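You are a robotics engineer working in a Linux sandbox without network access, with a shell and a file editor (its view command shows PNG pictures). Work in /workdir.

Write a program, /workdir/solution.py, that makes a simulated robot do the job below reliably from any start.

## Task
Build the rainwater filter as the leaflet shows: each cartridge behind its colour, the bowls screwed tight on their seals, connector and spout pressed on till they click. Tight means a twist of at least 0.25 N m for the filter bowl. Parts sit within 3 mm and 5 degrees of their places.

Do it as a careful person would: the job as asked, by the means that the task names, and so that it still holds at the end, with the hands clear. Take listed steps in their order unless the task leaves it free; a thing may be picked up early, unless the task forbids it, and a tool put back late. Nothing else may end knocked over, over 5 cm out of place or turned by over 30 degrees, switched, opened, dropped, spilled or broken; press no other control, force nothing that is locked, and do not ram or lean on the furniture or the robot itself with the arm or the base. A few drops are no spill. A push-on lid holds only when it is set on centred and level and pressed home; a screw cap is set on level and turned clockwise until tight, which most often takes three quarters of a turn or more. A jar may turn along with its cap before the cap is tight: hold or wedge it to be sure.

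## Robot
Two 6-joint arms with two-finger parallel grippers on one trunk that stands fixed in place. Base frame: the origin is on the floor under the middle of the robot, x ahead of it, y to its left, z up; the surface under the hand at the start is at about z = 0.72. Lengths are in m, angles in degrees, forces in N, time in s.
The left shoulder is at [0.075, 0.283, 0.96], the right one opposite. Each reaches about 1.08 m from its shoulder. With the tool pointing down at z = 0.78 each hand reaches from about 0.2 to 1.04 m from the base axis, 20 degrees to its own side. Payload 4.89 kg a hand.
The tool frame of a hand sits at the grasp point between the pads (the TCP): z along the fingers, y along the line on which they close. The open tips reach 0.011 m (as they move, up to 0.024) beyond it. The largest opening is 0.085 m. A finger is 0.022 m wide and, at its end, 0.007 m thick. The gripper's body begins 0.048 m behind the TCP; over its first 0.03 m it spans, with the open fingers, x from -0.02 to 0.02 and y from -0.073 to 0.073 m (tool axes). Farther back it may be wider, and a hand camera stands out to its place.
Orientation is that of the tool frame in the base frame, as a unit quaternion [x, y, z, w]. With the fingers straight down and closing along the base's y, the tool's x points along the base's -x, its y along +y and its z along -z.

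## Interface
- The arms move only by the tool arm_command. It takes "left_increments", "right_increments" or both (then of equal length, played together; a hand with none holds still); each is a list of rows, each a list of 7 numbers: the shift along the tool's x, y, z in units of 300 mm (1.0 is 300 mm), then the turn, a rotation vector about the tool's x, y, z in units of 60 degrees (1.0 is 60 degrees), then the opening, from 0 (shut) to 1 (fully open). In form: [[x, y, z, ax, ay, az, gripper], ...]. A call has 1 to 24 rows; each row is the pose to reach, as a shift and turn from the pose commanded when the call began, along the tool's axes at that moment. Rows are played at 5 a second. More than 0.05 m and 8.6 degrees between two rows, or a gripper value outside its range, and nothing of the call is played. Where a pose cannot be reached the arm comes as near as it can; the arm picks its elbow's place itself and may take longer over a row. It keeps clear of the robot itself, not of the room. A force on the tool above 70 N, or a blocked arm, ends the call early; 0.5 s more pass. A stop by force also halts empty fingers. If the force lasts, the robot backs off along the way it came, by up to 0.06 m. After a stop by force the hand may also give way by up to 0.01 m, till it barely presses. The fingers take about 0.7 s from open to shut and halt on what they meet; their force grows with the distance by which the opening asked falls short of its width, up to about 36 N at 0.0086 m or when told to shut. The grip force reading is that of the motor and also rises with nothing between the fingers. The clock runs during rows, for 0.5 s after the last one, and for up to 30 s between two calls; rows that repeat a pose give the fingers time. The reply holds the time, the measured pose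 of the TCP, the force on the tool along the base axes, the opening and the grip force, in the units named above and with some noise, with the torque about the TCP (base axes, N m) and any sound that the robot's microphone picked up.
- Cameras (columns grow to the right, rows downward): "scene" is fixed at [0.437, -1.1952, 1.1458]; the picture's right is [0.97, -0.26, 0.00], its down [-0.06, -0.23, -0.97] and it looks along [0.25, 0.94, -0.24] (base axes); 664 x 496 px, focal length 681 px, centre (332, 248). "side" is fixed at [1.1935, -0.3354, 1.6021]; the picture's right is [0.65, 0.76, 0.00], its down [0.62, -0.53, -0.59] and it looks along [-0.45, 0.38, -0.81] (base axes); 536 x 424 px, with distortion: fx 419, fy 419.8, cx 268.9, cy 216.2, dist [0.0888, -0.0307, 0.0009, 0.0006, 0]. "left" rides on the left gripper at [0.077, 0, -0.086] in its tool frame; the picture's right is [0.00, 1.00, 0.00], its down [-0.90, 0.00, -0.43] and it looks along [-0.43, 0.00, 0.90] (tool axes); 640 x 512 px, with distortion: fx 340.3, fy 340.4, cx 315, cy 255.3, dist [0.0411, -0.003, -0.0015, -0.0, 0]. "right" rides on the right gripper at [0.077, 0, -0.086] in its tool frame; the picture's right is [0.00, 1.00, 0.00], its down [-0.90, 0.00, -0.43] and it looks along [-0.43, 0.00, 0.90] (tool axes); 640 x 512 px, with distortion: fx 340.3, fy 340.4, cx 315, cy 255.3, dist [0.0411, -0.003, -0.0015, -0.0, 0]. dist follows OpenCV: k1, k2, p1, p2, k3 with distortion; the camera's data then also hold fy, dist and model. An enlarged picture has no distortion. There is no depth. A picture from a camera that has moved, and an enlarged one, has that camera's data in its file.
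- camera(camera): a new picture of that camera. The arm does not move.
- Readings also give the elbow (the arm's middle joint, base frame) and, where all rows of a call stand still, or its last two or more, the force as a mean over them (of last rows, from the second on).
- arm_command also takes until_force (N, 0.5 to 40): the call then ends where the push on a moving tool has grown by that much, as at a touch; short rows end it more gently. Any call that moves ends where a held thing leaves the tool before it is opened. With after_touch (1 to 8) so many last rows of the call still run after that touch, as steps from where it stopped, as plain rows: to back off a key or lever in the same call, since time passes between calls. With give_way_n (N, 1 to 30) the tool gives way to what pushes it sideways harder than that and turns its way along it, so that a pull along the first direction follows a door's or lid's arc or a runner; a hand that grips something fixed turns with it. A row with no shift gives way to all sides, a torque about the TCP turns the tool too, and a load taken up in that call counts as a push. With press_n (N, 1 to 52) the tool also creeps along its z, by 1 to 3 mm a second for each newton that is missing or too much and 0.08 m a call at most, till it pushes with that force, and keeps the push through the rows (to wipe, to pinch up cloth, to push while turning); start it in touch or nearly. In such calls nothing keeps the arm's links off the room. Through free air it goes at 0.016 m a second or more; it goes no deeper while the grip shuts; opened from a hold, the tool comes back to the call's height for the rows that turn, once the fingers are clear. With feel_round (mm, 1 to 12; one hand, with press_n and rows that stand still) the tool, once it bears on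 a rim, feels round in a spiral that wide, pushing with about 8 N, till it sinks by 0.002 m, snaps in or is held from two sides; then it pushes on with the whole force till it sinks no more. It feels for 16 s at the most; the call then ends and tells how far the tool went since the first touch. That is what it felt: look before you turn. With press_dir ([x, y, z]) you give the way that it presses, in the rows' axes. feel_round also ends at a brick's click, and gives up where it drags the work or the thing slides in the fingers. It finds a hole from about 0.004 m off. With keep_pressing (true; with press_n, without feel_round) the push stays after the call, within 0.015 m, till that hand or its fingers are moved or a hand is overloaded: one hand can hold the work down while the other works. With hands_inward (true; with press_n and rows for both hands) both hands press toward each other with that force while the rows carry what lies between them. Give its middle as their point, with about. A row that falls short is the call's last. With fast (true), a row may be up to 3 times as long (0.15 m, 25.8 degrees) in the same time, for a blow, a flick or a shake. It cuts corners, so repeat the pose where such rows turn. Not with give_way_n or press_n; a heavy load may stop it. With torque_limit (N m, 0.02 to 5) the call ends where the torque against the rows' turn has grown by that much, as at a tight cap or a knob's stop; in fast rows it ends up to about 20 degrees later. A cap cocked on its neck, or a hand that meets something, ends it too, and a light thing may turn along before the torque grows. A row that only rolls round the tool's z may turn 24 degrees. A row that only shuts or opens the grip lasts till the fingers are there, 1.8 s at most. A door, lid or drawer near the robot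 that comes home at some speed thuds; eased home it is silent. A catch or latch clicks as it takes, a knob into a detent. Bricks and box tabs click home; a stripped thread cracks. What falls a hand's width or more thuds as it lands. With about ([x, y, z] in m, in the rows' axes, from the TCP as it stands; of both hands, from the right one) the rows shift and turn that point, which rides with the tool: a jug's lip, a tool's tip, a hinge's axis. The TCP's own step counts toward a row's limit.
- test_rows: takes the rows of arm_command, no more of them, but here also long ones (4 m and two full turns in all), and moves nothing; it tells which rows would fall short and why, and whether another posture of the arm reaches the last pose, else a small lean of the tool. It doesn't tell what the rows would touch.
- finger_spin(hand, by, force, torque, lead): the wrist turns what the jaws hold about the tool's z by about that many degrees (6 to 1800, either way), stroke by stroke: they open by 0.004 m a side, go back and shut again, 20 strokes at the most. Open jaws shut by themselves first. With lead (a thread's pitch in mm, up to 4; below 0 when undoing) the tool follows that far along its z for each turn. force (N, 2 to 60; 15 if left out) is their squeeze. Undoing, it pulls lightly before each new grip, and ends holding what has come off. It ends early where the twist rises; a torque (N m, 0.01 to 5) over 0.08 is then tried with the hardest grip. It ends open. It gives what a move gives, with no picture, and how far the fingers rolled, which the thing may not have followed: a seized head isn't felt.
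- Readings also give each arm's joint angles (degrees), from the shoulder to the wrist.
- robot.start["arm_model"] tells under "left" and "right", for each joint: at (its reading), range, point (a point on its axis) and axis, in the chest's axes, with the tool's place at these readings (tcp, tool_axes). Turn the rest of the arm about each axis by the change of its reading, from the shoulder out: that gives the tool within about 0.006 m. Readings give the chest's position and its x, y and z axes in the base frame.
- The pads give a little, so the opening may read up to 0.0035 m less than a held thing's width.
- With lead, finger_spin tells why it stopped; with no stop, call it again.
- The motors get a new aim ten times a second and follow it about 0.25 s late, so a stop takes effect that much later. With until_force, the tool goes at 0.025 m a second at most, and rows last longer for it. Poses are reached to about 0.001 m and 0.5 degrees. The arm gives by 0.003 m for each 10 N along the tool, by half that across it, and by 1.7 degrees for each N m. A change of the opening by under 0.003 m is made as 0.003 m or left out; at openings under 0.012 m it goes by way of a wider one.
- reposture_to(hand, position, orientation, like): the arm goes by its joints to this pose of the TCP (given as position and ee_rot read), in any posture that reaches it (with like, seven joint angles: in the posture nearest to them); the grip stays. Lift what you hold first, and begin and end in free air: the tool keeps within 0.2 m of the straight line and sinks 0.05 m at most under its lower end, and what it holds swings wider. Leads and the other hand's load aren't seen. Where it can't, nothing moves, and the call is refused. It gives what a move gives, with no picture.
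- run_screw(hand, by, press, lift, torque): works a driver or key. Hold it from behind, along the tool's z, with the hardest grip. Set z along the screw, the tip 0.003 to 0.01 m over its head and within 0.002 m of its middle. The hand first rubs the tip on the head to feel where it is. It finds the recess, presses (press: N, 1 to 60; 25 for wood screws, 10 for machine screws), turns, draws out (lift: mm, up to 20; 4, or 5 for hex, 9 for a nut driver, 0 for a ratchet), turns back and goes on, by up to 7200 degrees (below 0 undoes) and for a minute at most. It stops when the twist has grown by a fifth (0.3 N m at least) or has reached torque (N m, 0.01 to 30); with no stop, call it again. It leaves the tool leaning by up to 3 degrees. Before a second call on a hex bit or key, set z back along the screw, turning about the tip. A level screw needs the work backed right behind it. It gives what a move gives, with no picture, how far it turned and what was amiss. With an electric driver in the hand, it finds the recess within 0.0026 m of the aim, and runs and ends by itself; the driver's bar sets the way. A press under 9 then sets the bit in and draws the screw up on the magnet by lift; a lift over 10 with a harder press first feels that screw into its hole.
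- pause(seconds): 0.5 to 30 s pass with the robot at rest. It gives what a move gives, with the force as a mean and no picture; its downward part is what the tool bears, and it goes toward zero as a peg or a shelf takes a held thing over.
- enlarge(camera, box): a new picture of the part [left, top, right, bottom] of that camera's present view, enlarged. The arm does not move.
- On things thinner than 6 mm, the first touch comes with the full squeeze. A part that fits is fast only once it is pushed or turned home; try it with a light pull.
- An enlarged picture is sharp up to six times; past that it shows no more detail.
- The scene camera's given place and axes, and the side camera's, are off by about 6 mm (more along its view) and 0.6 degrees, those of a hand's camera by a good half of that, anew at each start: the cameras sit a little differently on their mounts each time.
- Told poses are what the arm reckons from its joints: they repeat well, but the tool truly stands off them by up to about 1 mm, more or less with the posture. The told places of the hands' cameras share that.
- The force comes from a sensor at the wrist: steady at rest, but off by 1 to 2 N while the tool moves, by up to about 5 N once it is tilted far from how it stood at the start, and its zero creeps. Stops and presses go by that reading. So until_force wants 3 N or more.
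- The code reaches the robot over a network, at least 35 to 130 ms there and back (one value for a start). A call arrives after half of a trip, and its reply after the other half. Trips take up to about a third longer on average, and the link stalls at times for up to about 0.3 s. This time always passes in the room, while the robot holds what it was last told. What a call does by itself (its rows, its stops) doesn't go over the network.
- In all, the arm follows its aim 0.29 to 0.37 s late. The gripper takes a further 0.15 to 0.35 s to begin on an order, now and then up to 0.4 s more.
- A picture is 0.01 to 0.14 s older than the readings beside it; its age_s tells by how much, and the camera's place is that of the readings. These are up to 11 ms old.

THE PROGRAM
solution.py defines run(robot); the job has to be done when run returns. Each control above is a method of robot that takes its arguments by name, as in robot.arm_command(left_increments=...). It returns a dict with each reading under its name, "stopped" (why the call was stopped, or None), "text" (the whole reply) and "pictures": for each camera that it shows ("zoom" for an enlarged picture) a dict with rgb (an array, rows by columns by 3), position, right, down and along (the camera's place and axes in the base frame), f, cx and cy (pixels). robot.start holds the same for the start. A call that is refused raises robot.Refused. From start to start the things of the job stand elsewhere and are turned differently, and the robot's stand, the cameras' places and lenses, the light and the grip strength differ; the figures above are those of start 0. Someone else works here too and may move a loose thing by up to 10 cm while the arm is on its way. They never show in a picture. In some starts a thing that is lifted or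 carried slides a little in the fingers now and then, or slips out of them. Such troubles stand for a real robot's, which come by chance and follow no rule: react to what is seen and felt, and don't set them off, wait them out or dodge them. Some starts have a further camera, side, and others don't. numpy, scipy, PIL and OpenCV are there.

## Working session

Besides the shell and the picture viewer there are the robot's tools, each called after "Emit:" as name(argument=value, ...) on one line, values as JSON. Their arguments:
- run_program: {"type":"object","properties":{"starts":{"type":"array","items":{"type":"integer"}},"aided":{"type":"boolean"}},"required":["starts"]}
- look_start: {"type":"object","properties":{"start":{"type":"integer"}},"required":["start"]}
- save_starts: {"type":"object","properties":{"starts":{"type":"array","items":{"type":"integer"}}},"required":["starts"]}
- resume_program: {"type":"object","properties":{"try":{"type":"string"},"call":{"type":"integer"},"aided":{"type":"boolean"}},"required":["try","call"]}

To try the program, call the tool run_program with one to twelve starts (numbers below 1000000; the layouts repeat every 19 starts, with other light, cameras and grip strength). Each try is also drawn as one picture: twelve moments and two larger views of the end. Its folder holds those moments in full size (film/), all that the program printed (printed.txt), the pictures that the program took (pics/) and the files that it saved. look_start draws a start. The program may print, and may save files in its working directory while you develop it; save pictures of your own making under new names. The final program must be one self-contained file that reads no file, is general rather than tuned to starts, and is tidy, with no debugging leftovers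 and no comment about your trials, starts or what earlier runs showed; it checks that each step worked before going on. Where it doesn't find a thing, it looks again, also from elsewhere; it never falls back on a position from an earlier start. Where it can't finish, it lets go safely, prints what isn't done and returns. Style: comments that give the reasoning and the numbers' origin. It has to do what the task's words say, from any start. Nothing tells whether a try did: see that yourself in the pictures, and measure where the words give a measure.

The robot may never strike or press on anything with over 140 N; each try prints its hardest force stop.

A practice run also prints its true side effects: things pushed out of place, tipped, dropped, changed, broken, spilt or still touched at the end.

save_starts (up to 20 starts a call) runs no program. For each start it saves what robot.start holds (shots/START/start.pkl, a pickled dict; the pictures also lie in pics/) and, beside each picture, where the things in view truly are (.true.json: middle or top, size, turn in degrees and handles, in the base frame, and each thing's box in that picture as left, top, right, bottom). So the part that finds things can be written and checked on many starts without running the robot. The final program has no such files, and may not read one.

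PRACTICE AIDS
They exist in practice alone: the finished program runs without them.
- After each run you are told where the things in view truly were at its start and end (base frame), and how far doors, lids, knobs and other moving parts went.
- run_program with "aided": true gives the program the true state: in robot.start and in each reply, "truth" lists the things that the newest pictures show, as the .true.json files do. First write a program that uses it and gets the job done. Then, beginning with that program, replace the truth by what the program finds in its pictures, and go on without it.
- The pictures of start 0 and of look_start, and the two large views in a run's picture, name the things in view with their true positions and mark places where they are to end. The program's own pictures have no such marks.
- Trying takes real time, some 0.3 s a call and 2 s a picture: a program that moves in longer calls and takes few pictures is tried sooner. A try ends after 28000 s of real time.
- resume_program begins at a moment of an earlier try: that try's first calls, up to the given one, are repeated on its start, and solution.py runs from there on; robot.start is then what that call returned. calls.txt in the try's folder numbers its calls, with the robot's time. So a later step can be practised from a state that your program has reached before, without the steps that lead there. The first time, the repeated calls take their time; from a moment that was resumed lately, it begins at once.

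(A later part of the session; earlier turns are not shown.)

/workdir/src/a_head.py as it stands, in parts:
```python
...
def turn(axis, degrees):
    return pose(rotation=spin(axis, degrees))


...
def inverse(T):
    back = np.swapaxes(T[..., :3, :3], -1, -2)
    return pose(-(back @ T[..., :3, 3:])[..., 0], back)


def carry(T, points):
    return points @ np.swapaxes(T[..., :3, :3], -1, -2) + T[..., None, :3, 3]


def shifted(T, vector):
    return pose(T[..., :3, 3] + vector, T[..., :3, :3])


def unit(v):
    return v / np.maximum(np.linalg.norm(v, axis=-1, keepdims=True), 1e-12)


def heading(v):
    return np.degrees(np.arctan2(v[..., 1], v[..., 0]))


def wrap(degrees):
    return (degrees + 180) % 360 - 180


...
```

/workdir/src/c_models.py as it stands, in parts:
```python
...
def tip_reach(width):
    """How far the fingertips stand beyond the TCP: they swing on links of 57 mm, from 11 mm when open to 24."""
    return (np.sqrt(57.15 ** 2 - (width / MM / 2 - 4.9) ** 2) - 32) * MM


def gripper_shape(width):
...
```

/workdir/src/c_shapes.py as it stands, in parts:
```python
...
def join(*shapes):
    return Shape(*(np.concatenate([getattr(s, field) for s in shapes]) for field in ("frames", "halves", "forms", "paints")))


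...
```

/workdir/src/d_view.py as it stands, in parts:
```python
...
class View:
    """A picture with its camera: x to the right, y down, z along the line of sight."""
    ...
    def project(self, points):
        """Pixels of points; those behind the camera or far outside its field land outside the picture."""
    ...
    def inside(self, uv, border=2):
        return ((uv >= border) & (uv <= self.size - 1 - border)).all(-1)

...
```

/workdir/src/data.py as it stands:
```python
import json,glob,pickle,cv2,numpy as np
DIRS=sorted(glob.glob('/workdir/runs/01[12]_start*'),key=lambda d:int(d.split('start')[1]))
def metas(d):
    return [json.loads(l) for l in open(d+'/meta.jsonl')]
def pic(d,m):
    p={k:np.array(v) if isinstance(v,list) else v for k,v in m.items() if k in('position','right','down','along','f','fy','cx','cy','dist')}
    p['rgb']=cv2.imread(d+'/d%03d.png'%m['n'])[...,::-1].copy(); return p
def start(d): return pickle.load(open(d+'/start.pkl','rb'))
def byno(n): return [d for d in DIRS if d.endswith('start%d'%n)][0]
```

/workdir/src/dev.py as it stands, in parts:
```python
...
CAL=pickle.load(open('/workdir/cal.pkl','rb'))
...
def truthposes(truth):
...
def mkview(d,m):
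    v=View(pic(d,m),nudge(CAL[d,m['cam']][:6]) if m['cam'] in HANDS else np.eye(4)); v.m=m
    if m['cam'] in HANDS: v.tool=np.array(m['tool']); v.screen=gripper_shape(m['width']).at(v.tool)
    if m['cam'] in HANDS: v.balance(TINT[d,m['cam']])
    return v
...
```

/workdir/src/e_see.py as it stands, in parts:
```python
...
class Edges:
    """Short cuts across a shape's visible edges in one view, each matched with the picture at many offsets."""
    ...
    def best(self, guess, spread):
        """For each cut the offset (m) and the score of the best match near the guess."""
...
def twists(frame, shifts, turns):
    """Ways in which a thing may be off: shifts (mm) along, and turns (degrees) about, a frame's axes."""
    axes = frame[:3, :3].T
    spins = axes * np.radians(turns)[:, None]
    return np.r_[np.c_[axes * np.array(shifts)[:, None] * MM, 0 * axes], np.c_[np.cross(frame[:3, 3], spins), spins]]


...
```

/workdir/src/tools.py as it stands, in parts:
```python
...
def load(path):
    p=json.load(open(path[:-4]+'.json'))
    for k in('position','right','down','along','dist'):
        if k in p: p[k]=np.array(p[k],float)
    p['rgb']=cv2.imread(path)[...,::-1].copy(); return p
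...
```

```bash
cd /workdir; cat > t6.py <<'EOF'
exec(open('/workdir/src/dev.py').read())
import collections
rng=np.random.default_rng(0); E=collections.defaultdict(list); G=collections.defaultdict(list); t0=time.time(); nfit=0
for d in DIRS:
    M=metas(d)
    for m in M[17:]:
        if m['tag'].startswith('held'): continue
        v=mkview(d,m); TP=[x for x in truthposes(m['truth']) if x[1] is not None]
        for i,(k,T,t) in enumerate(TP):
            uv=v.project(np.array(t['centre']))
            if not v.inside(uv,60) and not (k=='base' and m['tag']=='port') or k=='leaflet' or np.linalg.norm(t['centre']-v.eye)>0.36: continue
            oth=join(*[SHAPES[k2].at(T2) for j,(k2,T2,_) in enumerate(TP) if j!=i]+[box([0,1],[0,1],[0,1],'wood')])
            T0=shifted(T,np.r_[rng.normal(0,0.002,2),0])@turn(EZ,rng.normal(0,1))
            T1,q,w=fit(SHAPES[k],T0,twists(T0,[10,10,0.01],[0,0,5 if k in('base','rest','spout') else 0]),oth,[v],0.006); nfit+=1
            if w<25: continue
            e=(T1[:3,3]-T[:3,3])*1e3; f=unit(v.T[:3,1]*[1,1,0])
            E[k].append((e@f,e@np.cross(EZ,f),q,w,wrap(heading(T1[:3,0])-heading(T[:3,0]))))
            if np.linalg.norm(e)>2.2: print(d[-3:],m['n'],m['tag'],k,np.round(e,1),round(q,2),round(w))
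            ed=Edges(SHAPES[k].at(T1),oth,v,0.002); o,s=ed.best(np.zeros(len(ed.points)),0.0015)
            G[k].append(np.c_[carry(inverse(T1),ed.points)*1e3,ed.across@T1[:3,:3],o*1e3,s,ed.steps*1e3])
print(nfit,(time.time()-t0)/nfit)
for k in E:
    e=np.array(E[k]); print('%-16s'%k,len(e),'mean',np.round(e.mean(0),2),'sd',np.round(e.std(0),2),'minq',np.round(np.percentile(e[:,2],[0,10]),2))
pickle.dump(dict(G),open('cuts.pkl','wb'))
EOF
cat > t7.py <<'EOF'
import pickle,numpy as np,collections
G=pickle.load(open('cuts.pkl','rb'))
def solve(A,b,w):
    x=np.zeros(A.shape[1])
    for i in range(8):
        ww=w/(1+((b-A@x)/0.5)**2); x=np.linalg.solve((A.T*ww)@A+0.3*np.eye(len(x)),(A.T*ww)@b)
    return np.round(x,2)
for k,g in G.items():
    g=np.concatenate(g); P,N,o,s,st=g[:,:3].copy(),g[:,3:6],g[:,6],g[:,7],g[:,8]
    if k in('spout','rest'): continue
    cx=np.zeros(len(P))
    if k=='base':
        C=np.array([-157,-90,0,90,157]); cx=C[np.abs(P[:,:1]-C).argmin(1)]; P[:,0]-=cx
    r=np.hypot(P[:,0],P[:,1]); R=P[:,:2]/np.maximum(r[:,None],1e-6); nr=(N[:,:2]*R).sum(1)
    B=collections.defaultdict(list)
    for i in range(len(P)):
        if k=='base' and r[i]>24.4 or (k=='base' and abs(cx[i])>100 and r[i]>12):
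            x,y=abs(P[i,0]+cx[i]),abs(P[i,1]); key=('end' if x>179.9 else 'side',round(P[i,2]) if P[i,2] in(0,30) or abs(P[i,2]-30)<.01 or abs(P[i,2])<.01 else -1); nr[i]=N[i,0]*np.sign(P[i,0]+cx[i]) if x>179.9 else N[i,1]*np.sign(P[i,1])
        else: key=(round(2*r[i],1) if k!='seal' else 0,round(P[i,2],1) if abs(abs(nr[i])-1)>1e-4 else 'wall',cx[i] if abs(cx[i])>100 else 0)
        B[key].append(i)
    for key,I in sorted(B.items(),key=str):
        I=np.array(I)
        if len(I)>80: print('%-16s'%k,[str(x) for x in key],len(I),'score %.2f'%s[I].mean(),'dr,dz,dx',solve(np.c_[nr[I],N[I,2],N[I,0]*(k=='base' and len(key)==3)],o[I],s[I]**3))
EOF
python3 t6.py; python3 t7.py
```

```text
114 19 seal stand [-2.6  3.8 -0. ] 0.34 34
114 24 base base [-2.1 -1.4 -0. ] 0.71 356
114 24 base black cartridge [-0.8 -2.2 -0. ] 0.82 98
114 25 port base [-2. -2. -0.] 0.66 209
114 25 port black cartridge [-0.4 -2.4 -0. ] 0.85 41
114 26 port base [-2.  -1.6 -0. ] 0.57 56
114 31 white cartridge white cartridge [-1.9 -1.7 -0. ] 0.72 166
114 32 at white cartridge white cartridge [-2.6 -1.4 -0. ] 0.37 219
114 32 at white cartridge black cartridge [-0.7 -2.2 -0. ] 0.84 110
115 19 seal rest [-5.   0.7 -0. ] 0.52 85
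115 21 spout spout [ 0.6  2.2 -0. ] 0.31 137
115 22 spout base [-2.3  0.3 -0. ] 0.54 437
115 25 port base [-1.9  1.4 -0. ] 0.69 230
115 31 blue cartridge base [-0.6  3.4 -0. ] 0.59 307
116 18 seal rest [-2.4  1.6 -0. ] 0.59 270
116 19 seal rest [-0.8  3.6  0. ] 0.2 92
116 20 spout seal [-1.4  1.8 -0. ] 0.74 72
116 20 spout rest [-2.8  2.5 -0. ] 0.59 208
116 25 port spout [-3.4 -0.8 -0. ] 0.35 44
116 25 port rest [-4.2  0.3 -0. ] 0.63 215
116 28 at hose connector connector [-2.6  0.6 -0. ] 0.53 211
116 32 at blue cartridge black cartridge [3.6 3.8 0. ] 0.9 42
116 34 filter bowl white cartridge [-2.1  1.3 -0. ] 0.73 101
117 24 base white cartridge [-2.1 -1.5 -0. ] 0.62 49
117 26 port base [-1.8 -2.9 -0. ] 0.53 57
117 31 black cartridge white cartridge [-2.6 -0.7 -0. ] 0.7 123
117 34 filter bowl black cartridge [-2.6 -1.7 -0. ] 0.85 50
117 34 filter bowl bowl [-1.8 -1.3  0. ] 0.64 393
117 35 at filter bowl black cartridge [-2.4 -1.7 -0. ] 0.86 35
118 18 seal seal [ 0.9  2.4 -0. ] 0.76 61
118 18 seal seal [ 0.7  2.7 -0. ] 0.78 38
118 19 seal seal [ 1.7  1.7 -0. ] 0.77 108
118 19 seal seal [ 1.8  2.1 -0. ] 0.74 108
118 19 seal rest [ 0.8  2.8 -0. ] 0.49 162
118 20 spout connector [ 0.1  3.2 -0. ] 0.68 175
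118 21 spout connector [-0.4  3.7 -0. ] 0.65 215
118 25 port connector [-1.8  2.4 -0. ] 0.7 105
118 34 filter bowl white cartridge [-1.7  1.6 -0. ] 0.58 92
120 19 seal rest [-1.7  1.4 -0. ] 0.63 236
120 20 spout connector [-2.6  2.3 -0. ] 0.69 77
120 24 base base [-2.5  1.2 -0. ] 0.7 632
120 25 port base [-2.3  2.9 -0. ] 0.7 308
120 25 port white cartridge [-2.6  1.4 -0. ] 0.51 34
120 26 port base [-3.3  1.5 -0. ] 0.6 57
120 29 filter bowl bowl [-1.3  2.   0. ] 0.59 395
121 23 spout stand [0.9 2.  0. ] 0.69 175
121 29 black cartridge bowl [4.1 0.9 0. ] 0.74 78
121 30 at black cartridge bowl [2.4 1.4 0. ] 0.67 153
121 32 filter bowl black cartridge [ 2.4 -0.8 -0. ] 0.79 122
121 32 filter bowl bowl [ 2.7 -0.5  0. ] 0.66 214
121 33 at filter bowl black cartridge [ 6.2 -2.5  0. ] 0.88 51
121 33 at filter bowl bowl [ 2.3 -0.1  0. ] 0.68 98
122 18 seal rest [-1.5  1.9 -0. ] 0.58 266
122 26 port base [-2.3  4.9 -0. ] 0.55 55
126 18 seal seal [ 1.9 -1.7 -0. ] 0.78 108
126 18 seal seal [ 2.2 -1.4 -0. ] 0.77 90
126 19 seal seal [ 2.4 -1.1 -0. ] 0.77 90
126 19 seal rest [ 2.9 -2.2 -0. ] 0.42 178
126 19 seal stand [ 1.9 -2.4 -0. ] 0.71 46
126 20 spout seal [ 2.1 -1.  -0. ] 0.78 90
126 20 spout connector [ 1.9 -1.1  0. ] 0.7 35
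126 20 spout stand [ 1.7 -1.5 -0. ] 0.61 122
126 22 spout seal [ 2.5 -1.2 -0. ] 0.78 76
126 22 spout rest [ 3.4 -2.1 -0. ] 0.5 167
126 22 spout stand [ 2.4 -2.3 -0. ] 0.69 80
126 24 base base [ 2.2 -1.6 -0. ] 0.71 635
126 25 port base [ 2.2 -1.  -0. ] 0.68 366
126 26 port base [ 3.1 -1.1  0. ] 0.67 49
126 28 blue cartridge blue cartridge [ 2.3 -1.2 -0. ] 0.78 209
126 29 at blue cartridge blue cartridge [ 2.2 -0.9 -0. ] 0.67 283
126 31 filter bowl bowl [ 2.8  0.3 -0. ] 0.67 313
126 32 at filter bowl blue cartridge [ 2.7 -0.2 -0. ] 0.75 85
126 32 at filter bowl bowl [3.7 1.6 0. ] 0.68 118
127 18 seal seal [ 2.3 -0.2  0. ] 0.78 42
127 18 seal seal [2.5 0.2 0. ] 0.82 26
127 26 port base [ 0.2  5.5 -0. ] 0.42 53
127 31 black cartridge white cartridge [-2.4 -2.5 -0. ] 0.7 91
127 34 filter bowl bowl [-2.  -0.9  0. ] 0.6 399
128 34 filter bowl white cartridge [-2.   1.9 -0. ] 0.55 67
129 20 spout seal [ 1.6 -2.   0. ] 0.82 31
129 24 base base [-1.1 -2.  -0. ] 0.72 346
129 24 base black cartridge [-0. -3. -0.] 0.78 128
129 28 white cartridge bowl [ 0.  -2.6 -0. ] 0.62 354
129 29 at white cartridge white cartridge [-1.7 -2.2 -0. ] 0.5 219
129 31 filter bowl bowl [ 0.2 -2.5 -0. ] 0.65 344
129 32 at filter bowl bowl [ 2.  -1.6 -0. ] 0.71 61
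130 19 seal rest [-0.2 -2.7 -0. ] 0.49 134
130 20 spout seal [ 0.1 -2.7 -0. ] 0.8 72
130 22 spout base [ 0.5 -2.9 -0. ] 0.77 276
130 25 port base [-2.1 -1.1 -0. ] 0.67 363
130 25 port blue cartridge [-1.7 -1.9 -0. ] 0.77 177
130 26 port base [-1.4 -2.4 -0. ] 0.71 48
130 31 white cartridge white cartridge [-1.7 -1.4 -0. ] 0.75 171
130 35 at filter bowl black cartridge [ 3.1 -3.5  0. ] 0.92 38
131 18 seal rest [-2.3  0.5 -0. ] 0.52 124
131 19 seal rest [-3.  -0.3 -0. ] 0.41 83
131 25 port white cartridge [-2.5 -1.3 -0. ] 0.75 75
131 27 hose connector connector [-2.9  0.1 -0. ] 0.65 186
131 28 white cartridge base [-0.   3.2 -0. ] 0.62 344
132 19 seal connector [-1.7  1.7 -0. ] 0.68 155
132 19 seal rest [-1.5  1.8 -0. ] 0.63 256
132 24 base blue cartridge [ 0.9 -2.1 -0. ] 0.77 140
132 26 port base [-2.5  0.5 -0. ] 0.65 55
132 30 black cartridge white cartridge [-1.  -2.7 -0. ] 0.57 32
523 0.06194779704223399
seal             98 mean [ 1.300e-01  2.000e-02  7.800e-01  8.519e+01 -3.000e-02] sd [ 1.21  1.03  0.03 25.39  0.98] minq [0.71 0.75]
rest             37 mean [-7.4000e-01  2.0000e-02  5.4000e-01  1.7881e+02  1.9000e-01] sd [ 1.67  1.47  0.1  65.01  0.69] minq [0.2  0.45]
stand            65 mean [-3.0000e-01  3.0000e-02  6.5000e-01  1.0267e+02 -8.0000e-02] sd [ 1.12  1.14  0.1  41.44  1.13] minq [0.34 0.49]
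base             54 mean [-9.4000e-01  2.5000e-01  6.5000e-01  2.7158e+02  2.0000e-01] sd [1.1700e+00 1.7800e+00 9.0000e-02 1.7741e+02 4.0000e-01] minq [0.42 0.54]
black cartridge  42 mean [ 2.0000e-01 -3.9000e-01  8.1000e-01  1.2949e+02 -1.0000e-01] sd [1.900e+00 1.210e+00 5.000e-02 6.001e+01 1.100e+00] minq [0.66 0.74]
connector        44 mean [ -0.53   0.39   0.65 158.     0.17] sd [1.250e+00 1.110e+00 5.000e-02 5.118e+01 8.200e-01] minq [0.51 0.59]
white cartridge  32 mean [-1.280e+00 -1.400e-01  6.300e-01  1.214e+02 -5.000e-02] sd [ 0.94  1.48  0.11 63.6   0.84] minq [0.36 0.51]
bowl             77 mean [ 3.0000e-01 -1.5000e-01  6.3000e-01  3.2525e+02  2.3000e-01] sd [1.2700e+00 1.2100e+00 5.0000e-02 1.3988e+02 1.0200e+00] minq [0.48 0.57]
blue cartridge   35 mean [-4.7000e-01 -5.2000e-01  7.7000e-01  1.5771e+02  2.0000e-02] sd [1.060e+00 1.300e+00 5.000e-02 6.491e+01 9.900e-01] minq [0.64 0.69]
spout            16 mean [  0.21   0.61   0.43 116.52  -1.22] sd [ 1.24  0.93  0.1  32.26  1.36] minq [0.31 0.34]
seal             ['0', '2.5', '0'] 8328 score 0.80 dr,dz,dx [-0.18 -0.06  0.  ]
stand            ['72.0', 'wall', '0'] 859 score 0.72 dr,dz,dx [-0.09  0.07  0.  ]
stand            ['72.0', '0.0', '0'] 2329 score 0.58 dr,dz,dx [ 0.22 -0.08  0.  ]
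stand            ['72.0', '12.0', '0'] 6450 score 0.76 dr,dz,dx [0.03 0.26 0.  ]
stand            ['8.0', 'wall', '0'] 642 score 0.60 dr,dz,dx [ 0.75 -0.    0.  ]
stand            ['8.0', '12.0', '0'] 277 score 0.80 dr,dz,dx [0.75 0.44 0.  ]
stand            ['8.0', '30.0', '0'] 207 score 0.65 dr,dz,dx [-0.29 -0.14  0.  ]
base             ['end', '-1'] 186 score 0.66 dr,dz,dx [-1.79  0.    0.  ]
base             ['end', '0'] 229 score 0.37 dr,dz,dx [-0.33  0.23  0.  ]
base             ['end', '30'] 995 score 0.89 dr,dz,dx [-0.39 -2.03  0.  ]
base             ['side', '-1'] 1240 score 0.67 dr,dz,dx [-0.08  0.54  0.  ]
base             ['side', '0'] 1136 score 0.54 dr,dz,dx [0.13 1.96 0.  ]
base             ['side', '30'] 3931 score 0.89 dr,dz,dx [-0.44 -0.99  0.  ]
base             ['13.0', 'wall', '-157'] 246 score 0.54 dr,dz,dx [-0.21  0.    0.47]
base             ['13.0', '35.0', '-157'] 132 score 0.55 dr,dz,dx [-0.18 -0.45  0.48]
base             ['13.0', '53.0', '-157'] 248 score 0.55 dr,dz,dx [-1.16  0.73  0.62]
base             ['14.0', 'wall', '0'] 591 score 0.82 dr,dz,dx [ 0.11 -0.01 -0.01]
base             ['14.0', '47.5', '0'] 311 score 0.65 dr,dz,dx [-0.18  2.43  0.05]
base             ['14.0', '68.0', '0'] 567 score 0.83 dr,dz,dx [-0.26 -0.45  0.05]
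base             ['23.0', 'wall', '-157'] 86 score 0.56 dr,dz,dx [-0.76 -0.01  0.76]
base             ['23.0', '30.0', '-157'] 216 score 0.50 dr,dz,dx [-0.45 -0.1   0.39]
base             ['23.0', '30.0', '157'] 166 score 0.57 dr,dz,dx [-0.73 -0.48 -0.49]
base             ['23.0', '35.0', '-157'] 378 score 0.53 dr,dz,dx [-0.61  0.7   0.59]
base             ['23.0', '35.0', '157'] 295 score 0.53 dr,dz,dx [-0.61  0.57 -0.94]
base             ['48.6', 'wall', '0'] 623 score 0.86 dr,dz,dx [ 0.18 -0.03 -0.03]
base             ['48.6', '30.0', '0'] 1076 score 0.88 dr,dz,dx [-0.01  0.22 -0.01]
base             ['48.6', '47.5', '0'] 2364 score 0.85 dr,dz,dx [-0.03 -1.27  0.02]
base             ['9.5', 'wall', '157'] 175 score 0.57 dr,dz,dx [-0.33  0.01 -0.75]
base             ['9.5', '35.0', '157'] 94 score 0.66 dr,dz,dx [-0.54 -0.79 -0.83]
base             ['9.5', '53.0', '157'] 174 score 0.50 dr,dz,dx [-1.31  0.55 -0.74]
black cartridge  ['15.0', '100.0', '0'] 566 score 0.88 dr,dz,dx [ 0.69 -0.95  0.  ]
black cartridge  ['40.0', 'wall', '0'] 3260 score 0.87 dr,dz,dx [-0.46 -0.08  0.  ]
black cartridge  ['40.0', '0.0', '0'] 882 score 0.82 dr,dz,dx [ 0.01 -0.04  0.  ]
black cartridge  ['40.0', '100.0', '0'] 1046 score 0.86 dr,dz,dx [-0.23 -0.84  0.  ]
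connector        ['12.5', 'wall', '0'] 595 score 0.77 dr,dz,dx [-0.18 -0.    0.  ]
connector        ['12.5', '40.0', '0'] 397 score 0.88 dr,dz,dx [-0.05  2.08  0.  ]
connector        ['12.5', '56.0', '0'] 753 score 0.70 dr,dz,dx [-0.71  1.12  0.  ]
connector        ['25.0', 'wall', '0'] 849 score 0.63 dr,dz,dx [0.12 0.   0.  ]
connector        ['25.0', '22.0', '0'] 789 score 0.73 dr,dz,dx [ 0.14 -0.6   0.  ]
connector        ['25.0', '40.0', '0'] 1387 score 0.78 dr,dz,dx [-0.02 -0.58  0.  ]
connector        ['29.4', 'wall', '0'] 1086 score 0.72 dr,dz,dx [ 0.22 -0.01  0.  ]
connector        ['29.4', '0.0', '0'] 911 score 0.78 dr,dz,dx [0.05 2.55 0.  ]
connector        ['29.4', '22.0', '0'] 1266 score 0.56 dr,dz,dx [ 0.25 -0.5   0.  ]
white cartridge  ['15.0', '100.0', '0'] 477 score 0.86 dr,dz,dx [-0.07 -0.44  0.  ]
white cartridge  ['40.0', 'wall', '0'] 2517 score 0.57 dr,dz,dx [-0.36 -0.02  0.  ]
white cartridge  ['40.0', '0.0', '0'] 748 score 0.52 dr,dz,dx [-0.14  0.35  0.  ]
white cartridge  ['40.0', '100.0', '0'] 1323 score 0.79 dr,dz,dx [-0.13  0.05  0.  ]
bowl             ['52.0', 'wall', '0'] 523 score 0.53 dr,dz,dx [ 0.28 -0.01  0.  ]
bowl             ['52.0', '112.0', '0'] 1838 score 0.77 dr,dz,dx [ 0.62 -0.09  0.  ]
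bowl             ['52.0', '120.0', '0'] 4052 score 0.74 dr,dz,dx [ 0.33 -1.42  0.  ]
bowl             ['56.0', 'wall', '0'] 4338 score 0.65 dr,dz,dx [-0.35 -0.02  0.  ]
bowl             ['56.0', '12.0', '0'] 2308 score 0.65 dr,dz,dx [-0.5   0.36  0.  ]
bowl             ['56.0', '92.0', '0'] 172 score 0.81 dr,dz,dx [-0.92 -0.28  0.  ]
bowl             ['58.0', 'wall', '0'] 2065 score 0.72 dr,dz,dx [0.17 0.08 0.  ]
bowl             ['58.0', '0.0', '0'] 2347 score 0.71 dr,dz,dx [-0.36 -2.19  0.  ]
bowl             ['58.0', '112.0', '0'] 3008 score 0.69 dr,dz,dx [0.39 0.21 0.  ]
bowl             ['58.0', '12.0', '0'] 2819 score 0.60 dr,dz,dx [-0.04  1.05  0.  ]
bowl             ['58.0', '92.0', '0'] 2252 score 0.84 dr,dz,dx [-0.47  0.06  0.  ]
blue cartridge   ['15.0', '100.0', '0'] 422 score 0.84 dr,dz,dx [-0.07 -1.    0.  ]
blue cartridge   ['15.0', '100.1', '0'] 123 score 0.78 dr,dz,dx [-0.01 -1.05  0.  ]
blue cartridge   ['40.0', 'wall', '0'] 2761 score 0.85 dr,dz,dx [-0.59 -0.12  0.  ]
blue cartridge   ['40.0', '0.0', '0'] 791 score 0.77 dr,dz,dx [-0.12  0.54  0.  ]
blue cartridge   ['40.0', '100.0', '0'] 1413 score 0.81 dr,dz,dx [-0.09 -0.48  0.  ]
```

```bash
cd /workdir; cat > t8.py <<'EOF'
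exec(open('/workdir/src/dev.py').read())
np.set_printoptions(suppress=True,precision=2,linewidth=150)
def pads(width):
    half, tip = width / MM / 2, tip_reach(width) / MM
    return join(*[box([-11, 11], [s * half, s * (half + 7.3)], [tip - 37.5, tip], "black") for s in (-1,1)])
far=box([0,1],[0,1],[0,1],'wood'); A=[]
for d in DIRS:
    M=metas(d)
    for h in HANDS:
        R=[]
        for m in M:
            if m['cam']!=h or m['tag'].startswith('held') or m['box']: continue
            v=mkview(d,m); g=gripper_shape(m['width']); v.screen=g[[i for i in range(4,16) if i not in(4,10)]].at(v.tool)
            T,q,w=fit(pads(m['width']),v.tool,twists(v.tool,[5,5,5],[0,0,0]),far,[v],0.003)
            R.append((*((inverse(v.tool)@T)[:3,3]*1e3),q,w,m['width']*1e3))
        R=np.array(R); o=R[:,5]>80
        print(d[-3:],h[0],'open',np.median(R[o,:3],0),R[o,:3].std(0),'other',np.median(R[~o,:3],0) if (~o).any() else '', 'q',R[:,3].mean().round(2),'ztab',round(CAL[d,h][6]*1e3,1)); A.append(np.median(R[o,:3],0))
A=np.array(A); print(A[::2].mean(0),A[::2].std(0),A[1::2].mean(0),A[1::2].std(0))
EOF
python3 t8.py
```

```text
114 l open [ 0.87 -1.16  0.16] [0.86 0.69 0.35] other [-0.36 -1.3  -0.73] q 0.64 ztab -0.9
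114 r open [-1.32 -0.42 -0.91] [0.82 0.63 0.38] other [-1.98 -0.57 -1.82] q 0.74 ztab 1.0
115 l open [ 0.2   1.17 -0.17] [0.64 0.47 0.25] other [-0.27  1.14 -1.14] q 0.69 ztab -0.3
115 r open [ 0.37 -0.13 -0.84] [0.46 0.63 0.38] other [ 0.21  0.23 -2.41] q 0.74 ztab 0.9
116 l open [-0.54  0.73 -0.69] [1.11 0.23 0.7 ] other [-1.25  0.88 -1.91] q 0.73 ztab -2.2
116 r open [ 0.44  0.19 -1.14] [0.37 0.47 0.4 ] other  q 0.68 ztab -0.9
117 l open [ 0.99 -0.7   0.13] [0.47 0.57 0.23] other [ 0.16 -0.38  0.18] q 0.61 ztab 0.0
117 r open [-0.44 -0.58 -0.91] [0.5  0.47 0.21] other [-0.45 -0.96 -2.93] q 0.71 ztab 0.2
118 l open [-0.87 -0.05  0.05] [0.69 0.75 0.34] other [-1.68 -0.22 -1.58] q 0.68 ztab 0.1
118 r open [-0.82  1.22 -0.93] [1.09 0.51 0.32] other  q 0.66 ztab 0.8
120 l open [0.59 1.48 0.35] [0.9  0.64 0.34] other [ 0.09  1.8  -0.54] q 0.64 ztab -0.2
120 r open [ 0.47 -0.08 -0.7 ] [0.52 0.51 0.3 ] other [-0.51 -0.74 -1.74] q 0.74 ztab 1.1
121 l open [-1.22 -0.44  0.71] [0.93 0.84 0.27] other [-1.73 -0.4   0.67] q 0.62 ztab -0.4
121 r open [-0.45  1.23 -1.42] [0.86 0.51 0.37] other [-0.67  1.04 -2.73] q 0.7 ztab 0.6
122 l open [-0.84  0.11  0.72] [0.51 0.75 0.45] other [-1.35  0.37  0.33] q 0.65 ztab -1.3
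122 r open [ 0.14  0.85 -1.28] [0.65 0.54 0.51] other [-0.09  1.06 -2.8 ] q 0.7 ztab 0.8
126 l open [-0.02 -1.66  0.24] [1.02 0.47 0.34] other [-0.74 -1.26 -1.43] q 0.68 ztab -1.6
126 r open [-0.85  0.45 -0.53] [0.78 0.52 0.35] other  q 0.71 ztab 1.3
127 l open [ 0.96 -0.71 -0.19] [0.66 0.61 0.3 ] other [ 0.8  -0.65  0.11] q 0.67 ztab -0.0
127 r open [-0.3  -0.46 -0.96] [0.71 0.42 0.42] other [-0.98 -0.53 -2.68] q 0.71 ztab 0.8
128 l open [0.84 0.76 0.29] [0.54 0.39 0.32] other [ 0.08  0.65 -0.58] q 0.65 ztab -0.2
128 r open [ 0.35 -0.64 -0.92] [0.48 0.59 0.5 ] other [-0.16 -0.4  -2.72] q 0.73 ztab 1.0
129 l open [ 0.43 -1.38  0.34] [0.69 0.49 0.41] other [-0.76 -1.16 -1.34] q 0.61 ztab -0.8
129 r open [-0.68  0.23 -0.72] [0.44 0.56 0.38] other [-1.5   0.   -2.03] q 0.71 ztab 0.2
130 l open [ 0.99 -0.3  -0.03] [0.45 0.9  0.55] other [ 0.46 -1.29 -1.38] q 0.68 ztab 0.2
130 r open [-1.03 -1.18 -1.51] [0.66 0.58 0.22] other [-1.17 -1.03 -2.76] q 0.77 ztab 0.4
131 l open [0.56 0.79 0.41] [0.58 0.4  0.45] other [0.68 0.66 0.16] q 0.59 ztab -1.4
131 r open [ 1.02 -0.49 -0.53] [0.44 0.52 0.28] other [ 0.25 -0.31 -2.21] q 0.69 ztab -0.4
132 l open [-0.91 -0.44  1.2 ] [0.65 0.63 0.49] other [-0.95 -0.35  0.39] q 0.63 ztab -0.5
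132 r open [ 0.13  0.47 -0.44] [0.7  0.35 0.52] other [-0.44  0.36 -2.81] q 0.67 ztab -0.3
[ 0.13 -0.12  0.24] [0.78 0.92 0.43] [-0.2   0.04 -0.91] [0.65 0.68 0.31]
```

```bash
cd /workdir; cat > t9.py <<'EOF'
exec(open('/workdir/src/dev.py').read())
np.set_printoptions(suppress=True,precision=2,linewidth=150)
for n in (114,121):
  d=byno(n); M=metas(d)
  for m in M:
    if m['cam']!='left' or m['box']: continue
    v=View(pic(d,m)); D=inverse(np.array(m['tool']))@v.told
    print(n,m['n'],m['tag'][:8],D[:3,3]*1e3,Rotation.from_matrix(D[:3,:3]).as_rotvec(degrees=True),m['age_s'])
EOF
python3 t9.py
```

```text
114 1 cal [ 77.6   -0.77 -85.58] [-19.86 -20.06  88.35] 0.051
114 2 cal [ 76.19  -0.95 -85.57] [-20.02 -20.09  88.3 ] 0.034
114 3 cal [ 77.81   1.15 -85.56] [-19.83 -19.97  88.34] 0.019
114 4 cal [ 78.51  -0.41 -86.06] [-19.97 -20.02  88.27] 0.037
114 5 cal [ 77.28  -0.94 -85.55] [-20.05 -20.13  88.37] 0.02
114 6 cal [ 77.93  -0.84 -85.69] [-20.   -20.02  88.36] 0.039
114 7 survey [ 77.63  -1.31 -85.38] [-20.01 -20.03  88.24] 0.035
114 8 survey [ 77.32  -1.31 -85.42] [-20.05 -19.98  88.27] 0.029
114 24 base [ 77.73  -1.24 -85.59] [-20.07 -20.04  88.37] 0.028
114 25 port [ 77.45  -1.11 -85.5 ] [-19.97 -20.03  88.26] 0.046
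114 31 white ca [ 77.15  -1.25 -85.39] [-19.95 -20.05  88.41] 0.04
114 32 at white [ 77.28  -0.96 -85.48] [-19.93 -20.07  88.39] 0.042
114 33 held whi [ 77.17  -1.05 -85.48] [-19.91 -20.09  88.42] 0.05
114 34 filter b [ 76.62  -0.85 -85.49] [-20.   -20.05  88.32] 0.031
114 35 at filte [ 76.61  -1.07 -85.59] [-19.98 -20.05  88.33] 0.047
114 36 held fil [ 76.65  -1.35 -85.59] [-20.04 -20.01  88.33] 0.022
121 1 cal [ 75.39  -0.75 -85.41] [-20.1  -19.97  88.38] 0.014
121 2 cal [ 76.12   1.72 -85.83] [-19.87 -19.93  88.43] 0.025
121 3 cal [ 77.22  -1.12 -85.54] [-19.93 -20.19  88.36] 0.025
121 4 cal [ 76.62  -0.86 -85.22] [-20.04 -20.14  88.36] 0.015
121 5 cal [ 75.5    0.23 -86.01] [-20.06 -20.01  88.33] 0.027
121 6 cal [ 75.57  -0.42 -85.13] [-20.1  -19.96  88.38] 0.017
121 7 survey [ 75.77  -0.02 -85.22] [-20.04 -19.88  88.45] 0.02
121 8 survey [ 75.39  -0.25 -84.83] [-20.14 -19.96  88.32] 0.024
121 29 black ca [ 75.5   -0.51 -85.26] [-20.08 -20.04  88.4 ] 0.018
121 30 at black [ 75.53  -0.6  -85.66] [-20.08 -20.01  88.39] 0.024
121 31 held bla [ 75.86  -0.3  -85.76] [-20.09 -20.01  88.39] 0.014
121 32 filter b [ 75.38   0.1  -85.58] [-20.02 -19.96  88.41] 0.026
121 33 at filte [ 75.27   0.03 -85.48] [-20.06 -19.95  88.41] 0.021
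121 34 held fil [ 75.62   0.23 -85.25] [-20.09 -19.95  88.42] 0.034
```

```bash
cd /workdir; python3 - <<'EOF'
s=open('src/data.py').read()
s=s.replace("    p['rgb']=","""    if 'tool' in m:
        R=np.array([p['right'],p['down'],p['along']]).T; p['position']=np.array(m['tool'])[:3,3]+R@np.array([0,-0.077*0.903+0.086*0.43,-0.077*0.43-0.086*0.903])
    p['rgb']=""")
open('src/data.py','w').write(s)
EOF
python3 t_cal.py | cut -c1-100 | head -12; python3 t8.py | awk 'NR<9 || NR>30'; python3 t6.py | tail -11 | sed 's/e+00//g; s/e-01/e-1/g'
```

```text
114 l mount [ 79.5   1.1 -87.9] rot [ 0.36 -0.13  0.01] z 0.1 1163 970 0.28 2.5
114 r mount [ 77.2   0.1 -87.3] rot [-0.04  0.12 -0.1 ] z -0.7 1972 1504 0.26 2.5
115 l mount [ 78.3  -2.3 -88.5] rot [-0.12  0.2   0.06] z 0.0 1530 1284 0.24 2.2
115 r mount [ 74.4  -1.3 -84.4] rot [-0.2   0.12 -0.37] z 0.4 1717 1458 0.22 2.2
116 l mount [ 79.2  -0.9 -89.8] rot [ 0.15 -0.41  0.16] z -0.8 1761 1524 0.25 2.2
116 r mount [ 76.   -2.9 -86.6] rot [ 0.16 -0.34  0.02] z -0.7 1777 1514 0.32 2.1
117 l mount [ 76.1   2.4 -84. ] rot [-0.16  0.06 -0.2 ] z 0.7 1301 1060 0.27 2.2
117 r mount [ 71.4   0.3 -82.1] rot [0.   0.16 0.07] z -0.5 1916 1608 0.29 2.2
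118 l mount [ 72.5   1.7 -84.5] rot [-0.22 -0.61  0.11] z 0.0 1240 1067 0.27 2.1
118 r mount [ 83.4   0.5 -90.8] rot [-0.06  0.08 -0.43] z 0.3 1898 1418 0.34 2.2
120 l mount [ 75.8  -6.5 -82.6] rot [ 0.22  0.05 -0.02] z -0.4 1224 1056 0.31 2.2
120 r mount [ 79.7   0.3 -92.1] rot [-0.25 -0.05  0.42] z -0.2 1889 1473 0.28 2.3
114 l open [ 0.46 -0.18 -0.5 ] [0.41 0.05 0.32] other [-0.33 -0.14 -1.63] q 0.64 ztab 0.1
114 r open [-0.24 -0.22 -0.75] [0.45 0.07 0.36] other [-0.81 -0.23 -1.67] q 0.73 ztab -0.7
115 l open [ 0.33  0.13 -0.7 ] [0.28 0.04 0.2 ] other [-0.59  0.19 -1.56] q 0.7 ztab 0.0
115 r open [-0.25  0.   -0.41] [0.3  0.05 0.31] other [-0.89 -0.02 -2.1 ] q 0.74 ztab 0.4
116 l open [-0.37  0.02 -1.41] [1.04 0.31 0.48] other [-0.9   0.06 -2.38] q 0.73 ztab -0.8
116 r open [-0.27  0.03 -0.35] [0.23 0.1  0.26] other  q 0.68 ztab -0.7
117 l open [ 0.36  0.04 -0.21] [0.06 0.03 0.08] other [-0.03  0.02 -0.11] q 0.6 ztab 0.7
117 r open [ 0.19 -0.03 -0.47] [0.14 0.02 0.11] other [-0.34 -0.05 -2.2 ] q 0.71 ztab -0.5
[ 0.2  -0.04 -0.41] [0.23 0.15 0.4 ] [-0.09 -0.05 -0.39] [0.29 0.16 0.31]
523 0.06565994058466779
seal             97 mean [-2.000e-02 -5.000e-02  7.800e-1  8.519e+01  3.000e-02] sd [6.500e-1 5.300e-1 2.000e-02 2.552e+01 9.000e-1] minq [0.73 0.75]
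rest             38 mean [-9.6000e-1 -3.0000e-02  5.8000e-1  1.7983e+02  1.0000e-1] sd [ 0.92  0.94  0.08 61.48  0.42] minq [0.4  0.51]
stand            66 mean [-4.9000e-1 -6.0000e-02  6.5000e-1  1.0289e+02 -1.1000e-1] sd [ 0.73  0.6   0.1  41.06  1.09] minq [0.32 0.49]
base             54 mean [-7.8000e-1  8.0000e-02  6.6000e-1  2.7124e+02  2.0000e-1] sd [8.8000e-1 8.9000e-1 8.0000e-02 1.7755e+02 3.4000e-1] minq [0.48 0.55]
black cartridge  41 mean [ 4.0000e-1 -1.4000e-1  8.2000e-1  1.2997e+02  3.0000e-02] sd [1.500 6.000e-1 4.000e-02 6.004e+01 9.700e-1] minq [0.75 0.77]
connector        44 mean [-8.8000e-1  3.2000e-1  6.5000e-1  1.5835e+02  3.0000e-02] sd [8.900e-1 7.700e-1 5.000e-02 5.102e+01 1.000] minq [0.51 0.59]
white cartridge  32 mean [-7.1000e-1 -7.0000e-02  6.4000e-1  1.1931e+02 -1.2000e-1] sd [ 0.66  0.71  0.1  64.81  0.85] minq [0.36 0.51]
bowl             77 mean [5.6000e-1 3.0000e-02 6.3000e-1 3.2504e+02 3.0000e-02] sd [1.1400 6.9000e-1 5.0000e-02 1.4009e+02 1.1000] minq [0.5  0.58]
blue cartridge   35 mean [-1.3000e-1 -3.2000e-1  7.8000e-1  1.5637e+02  2.2000e-1] sd [7.200e-1 5.300e-1 4.000e-02 6.557e+01 1.050] minq [0.66 0.73]
spout            16 mean [  0.23   0.     0.44 115.18  -1.3 ] sd [ 1.51  0.82  0.09 33.46  1.23] minq [0.34 0.35]
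```

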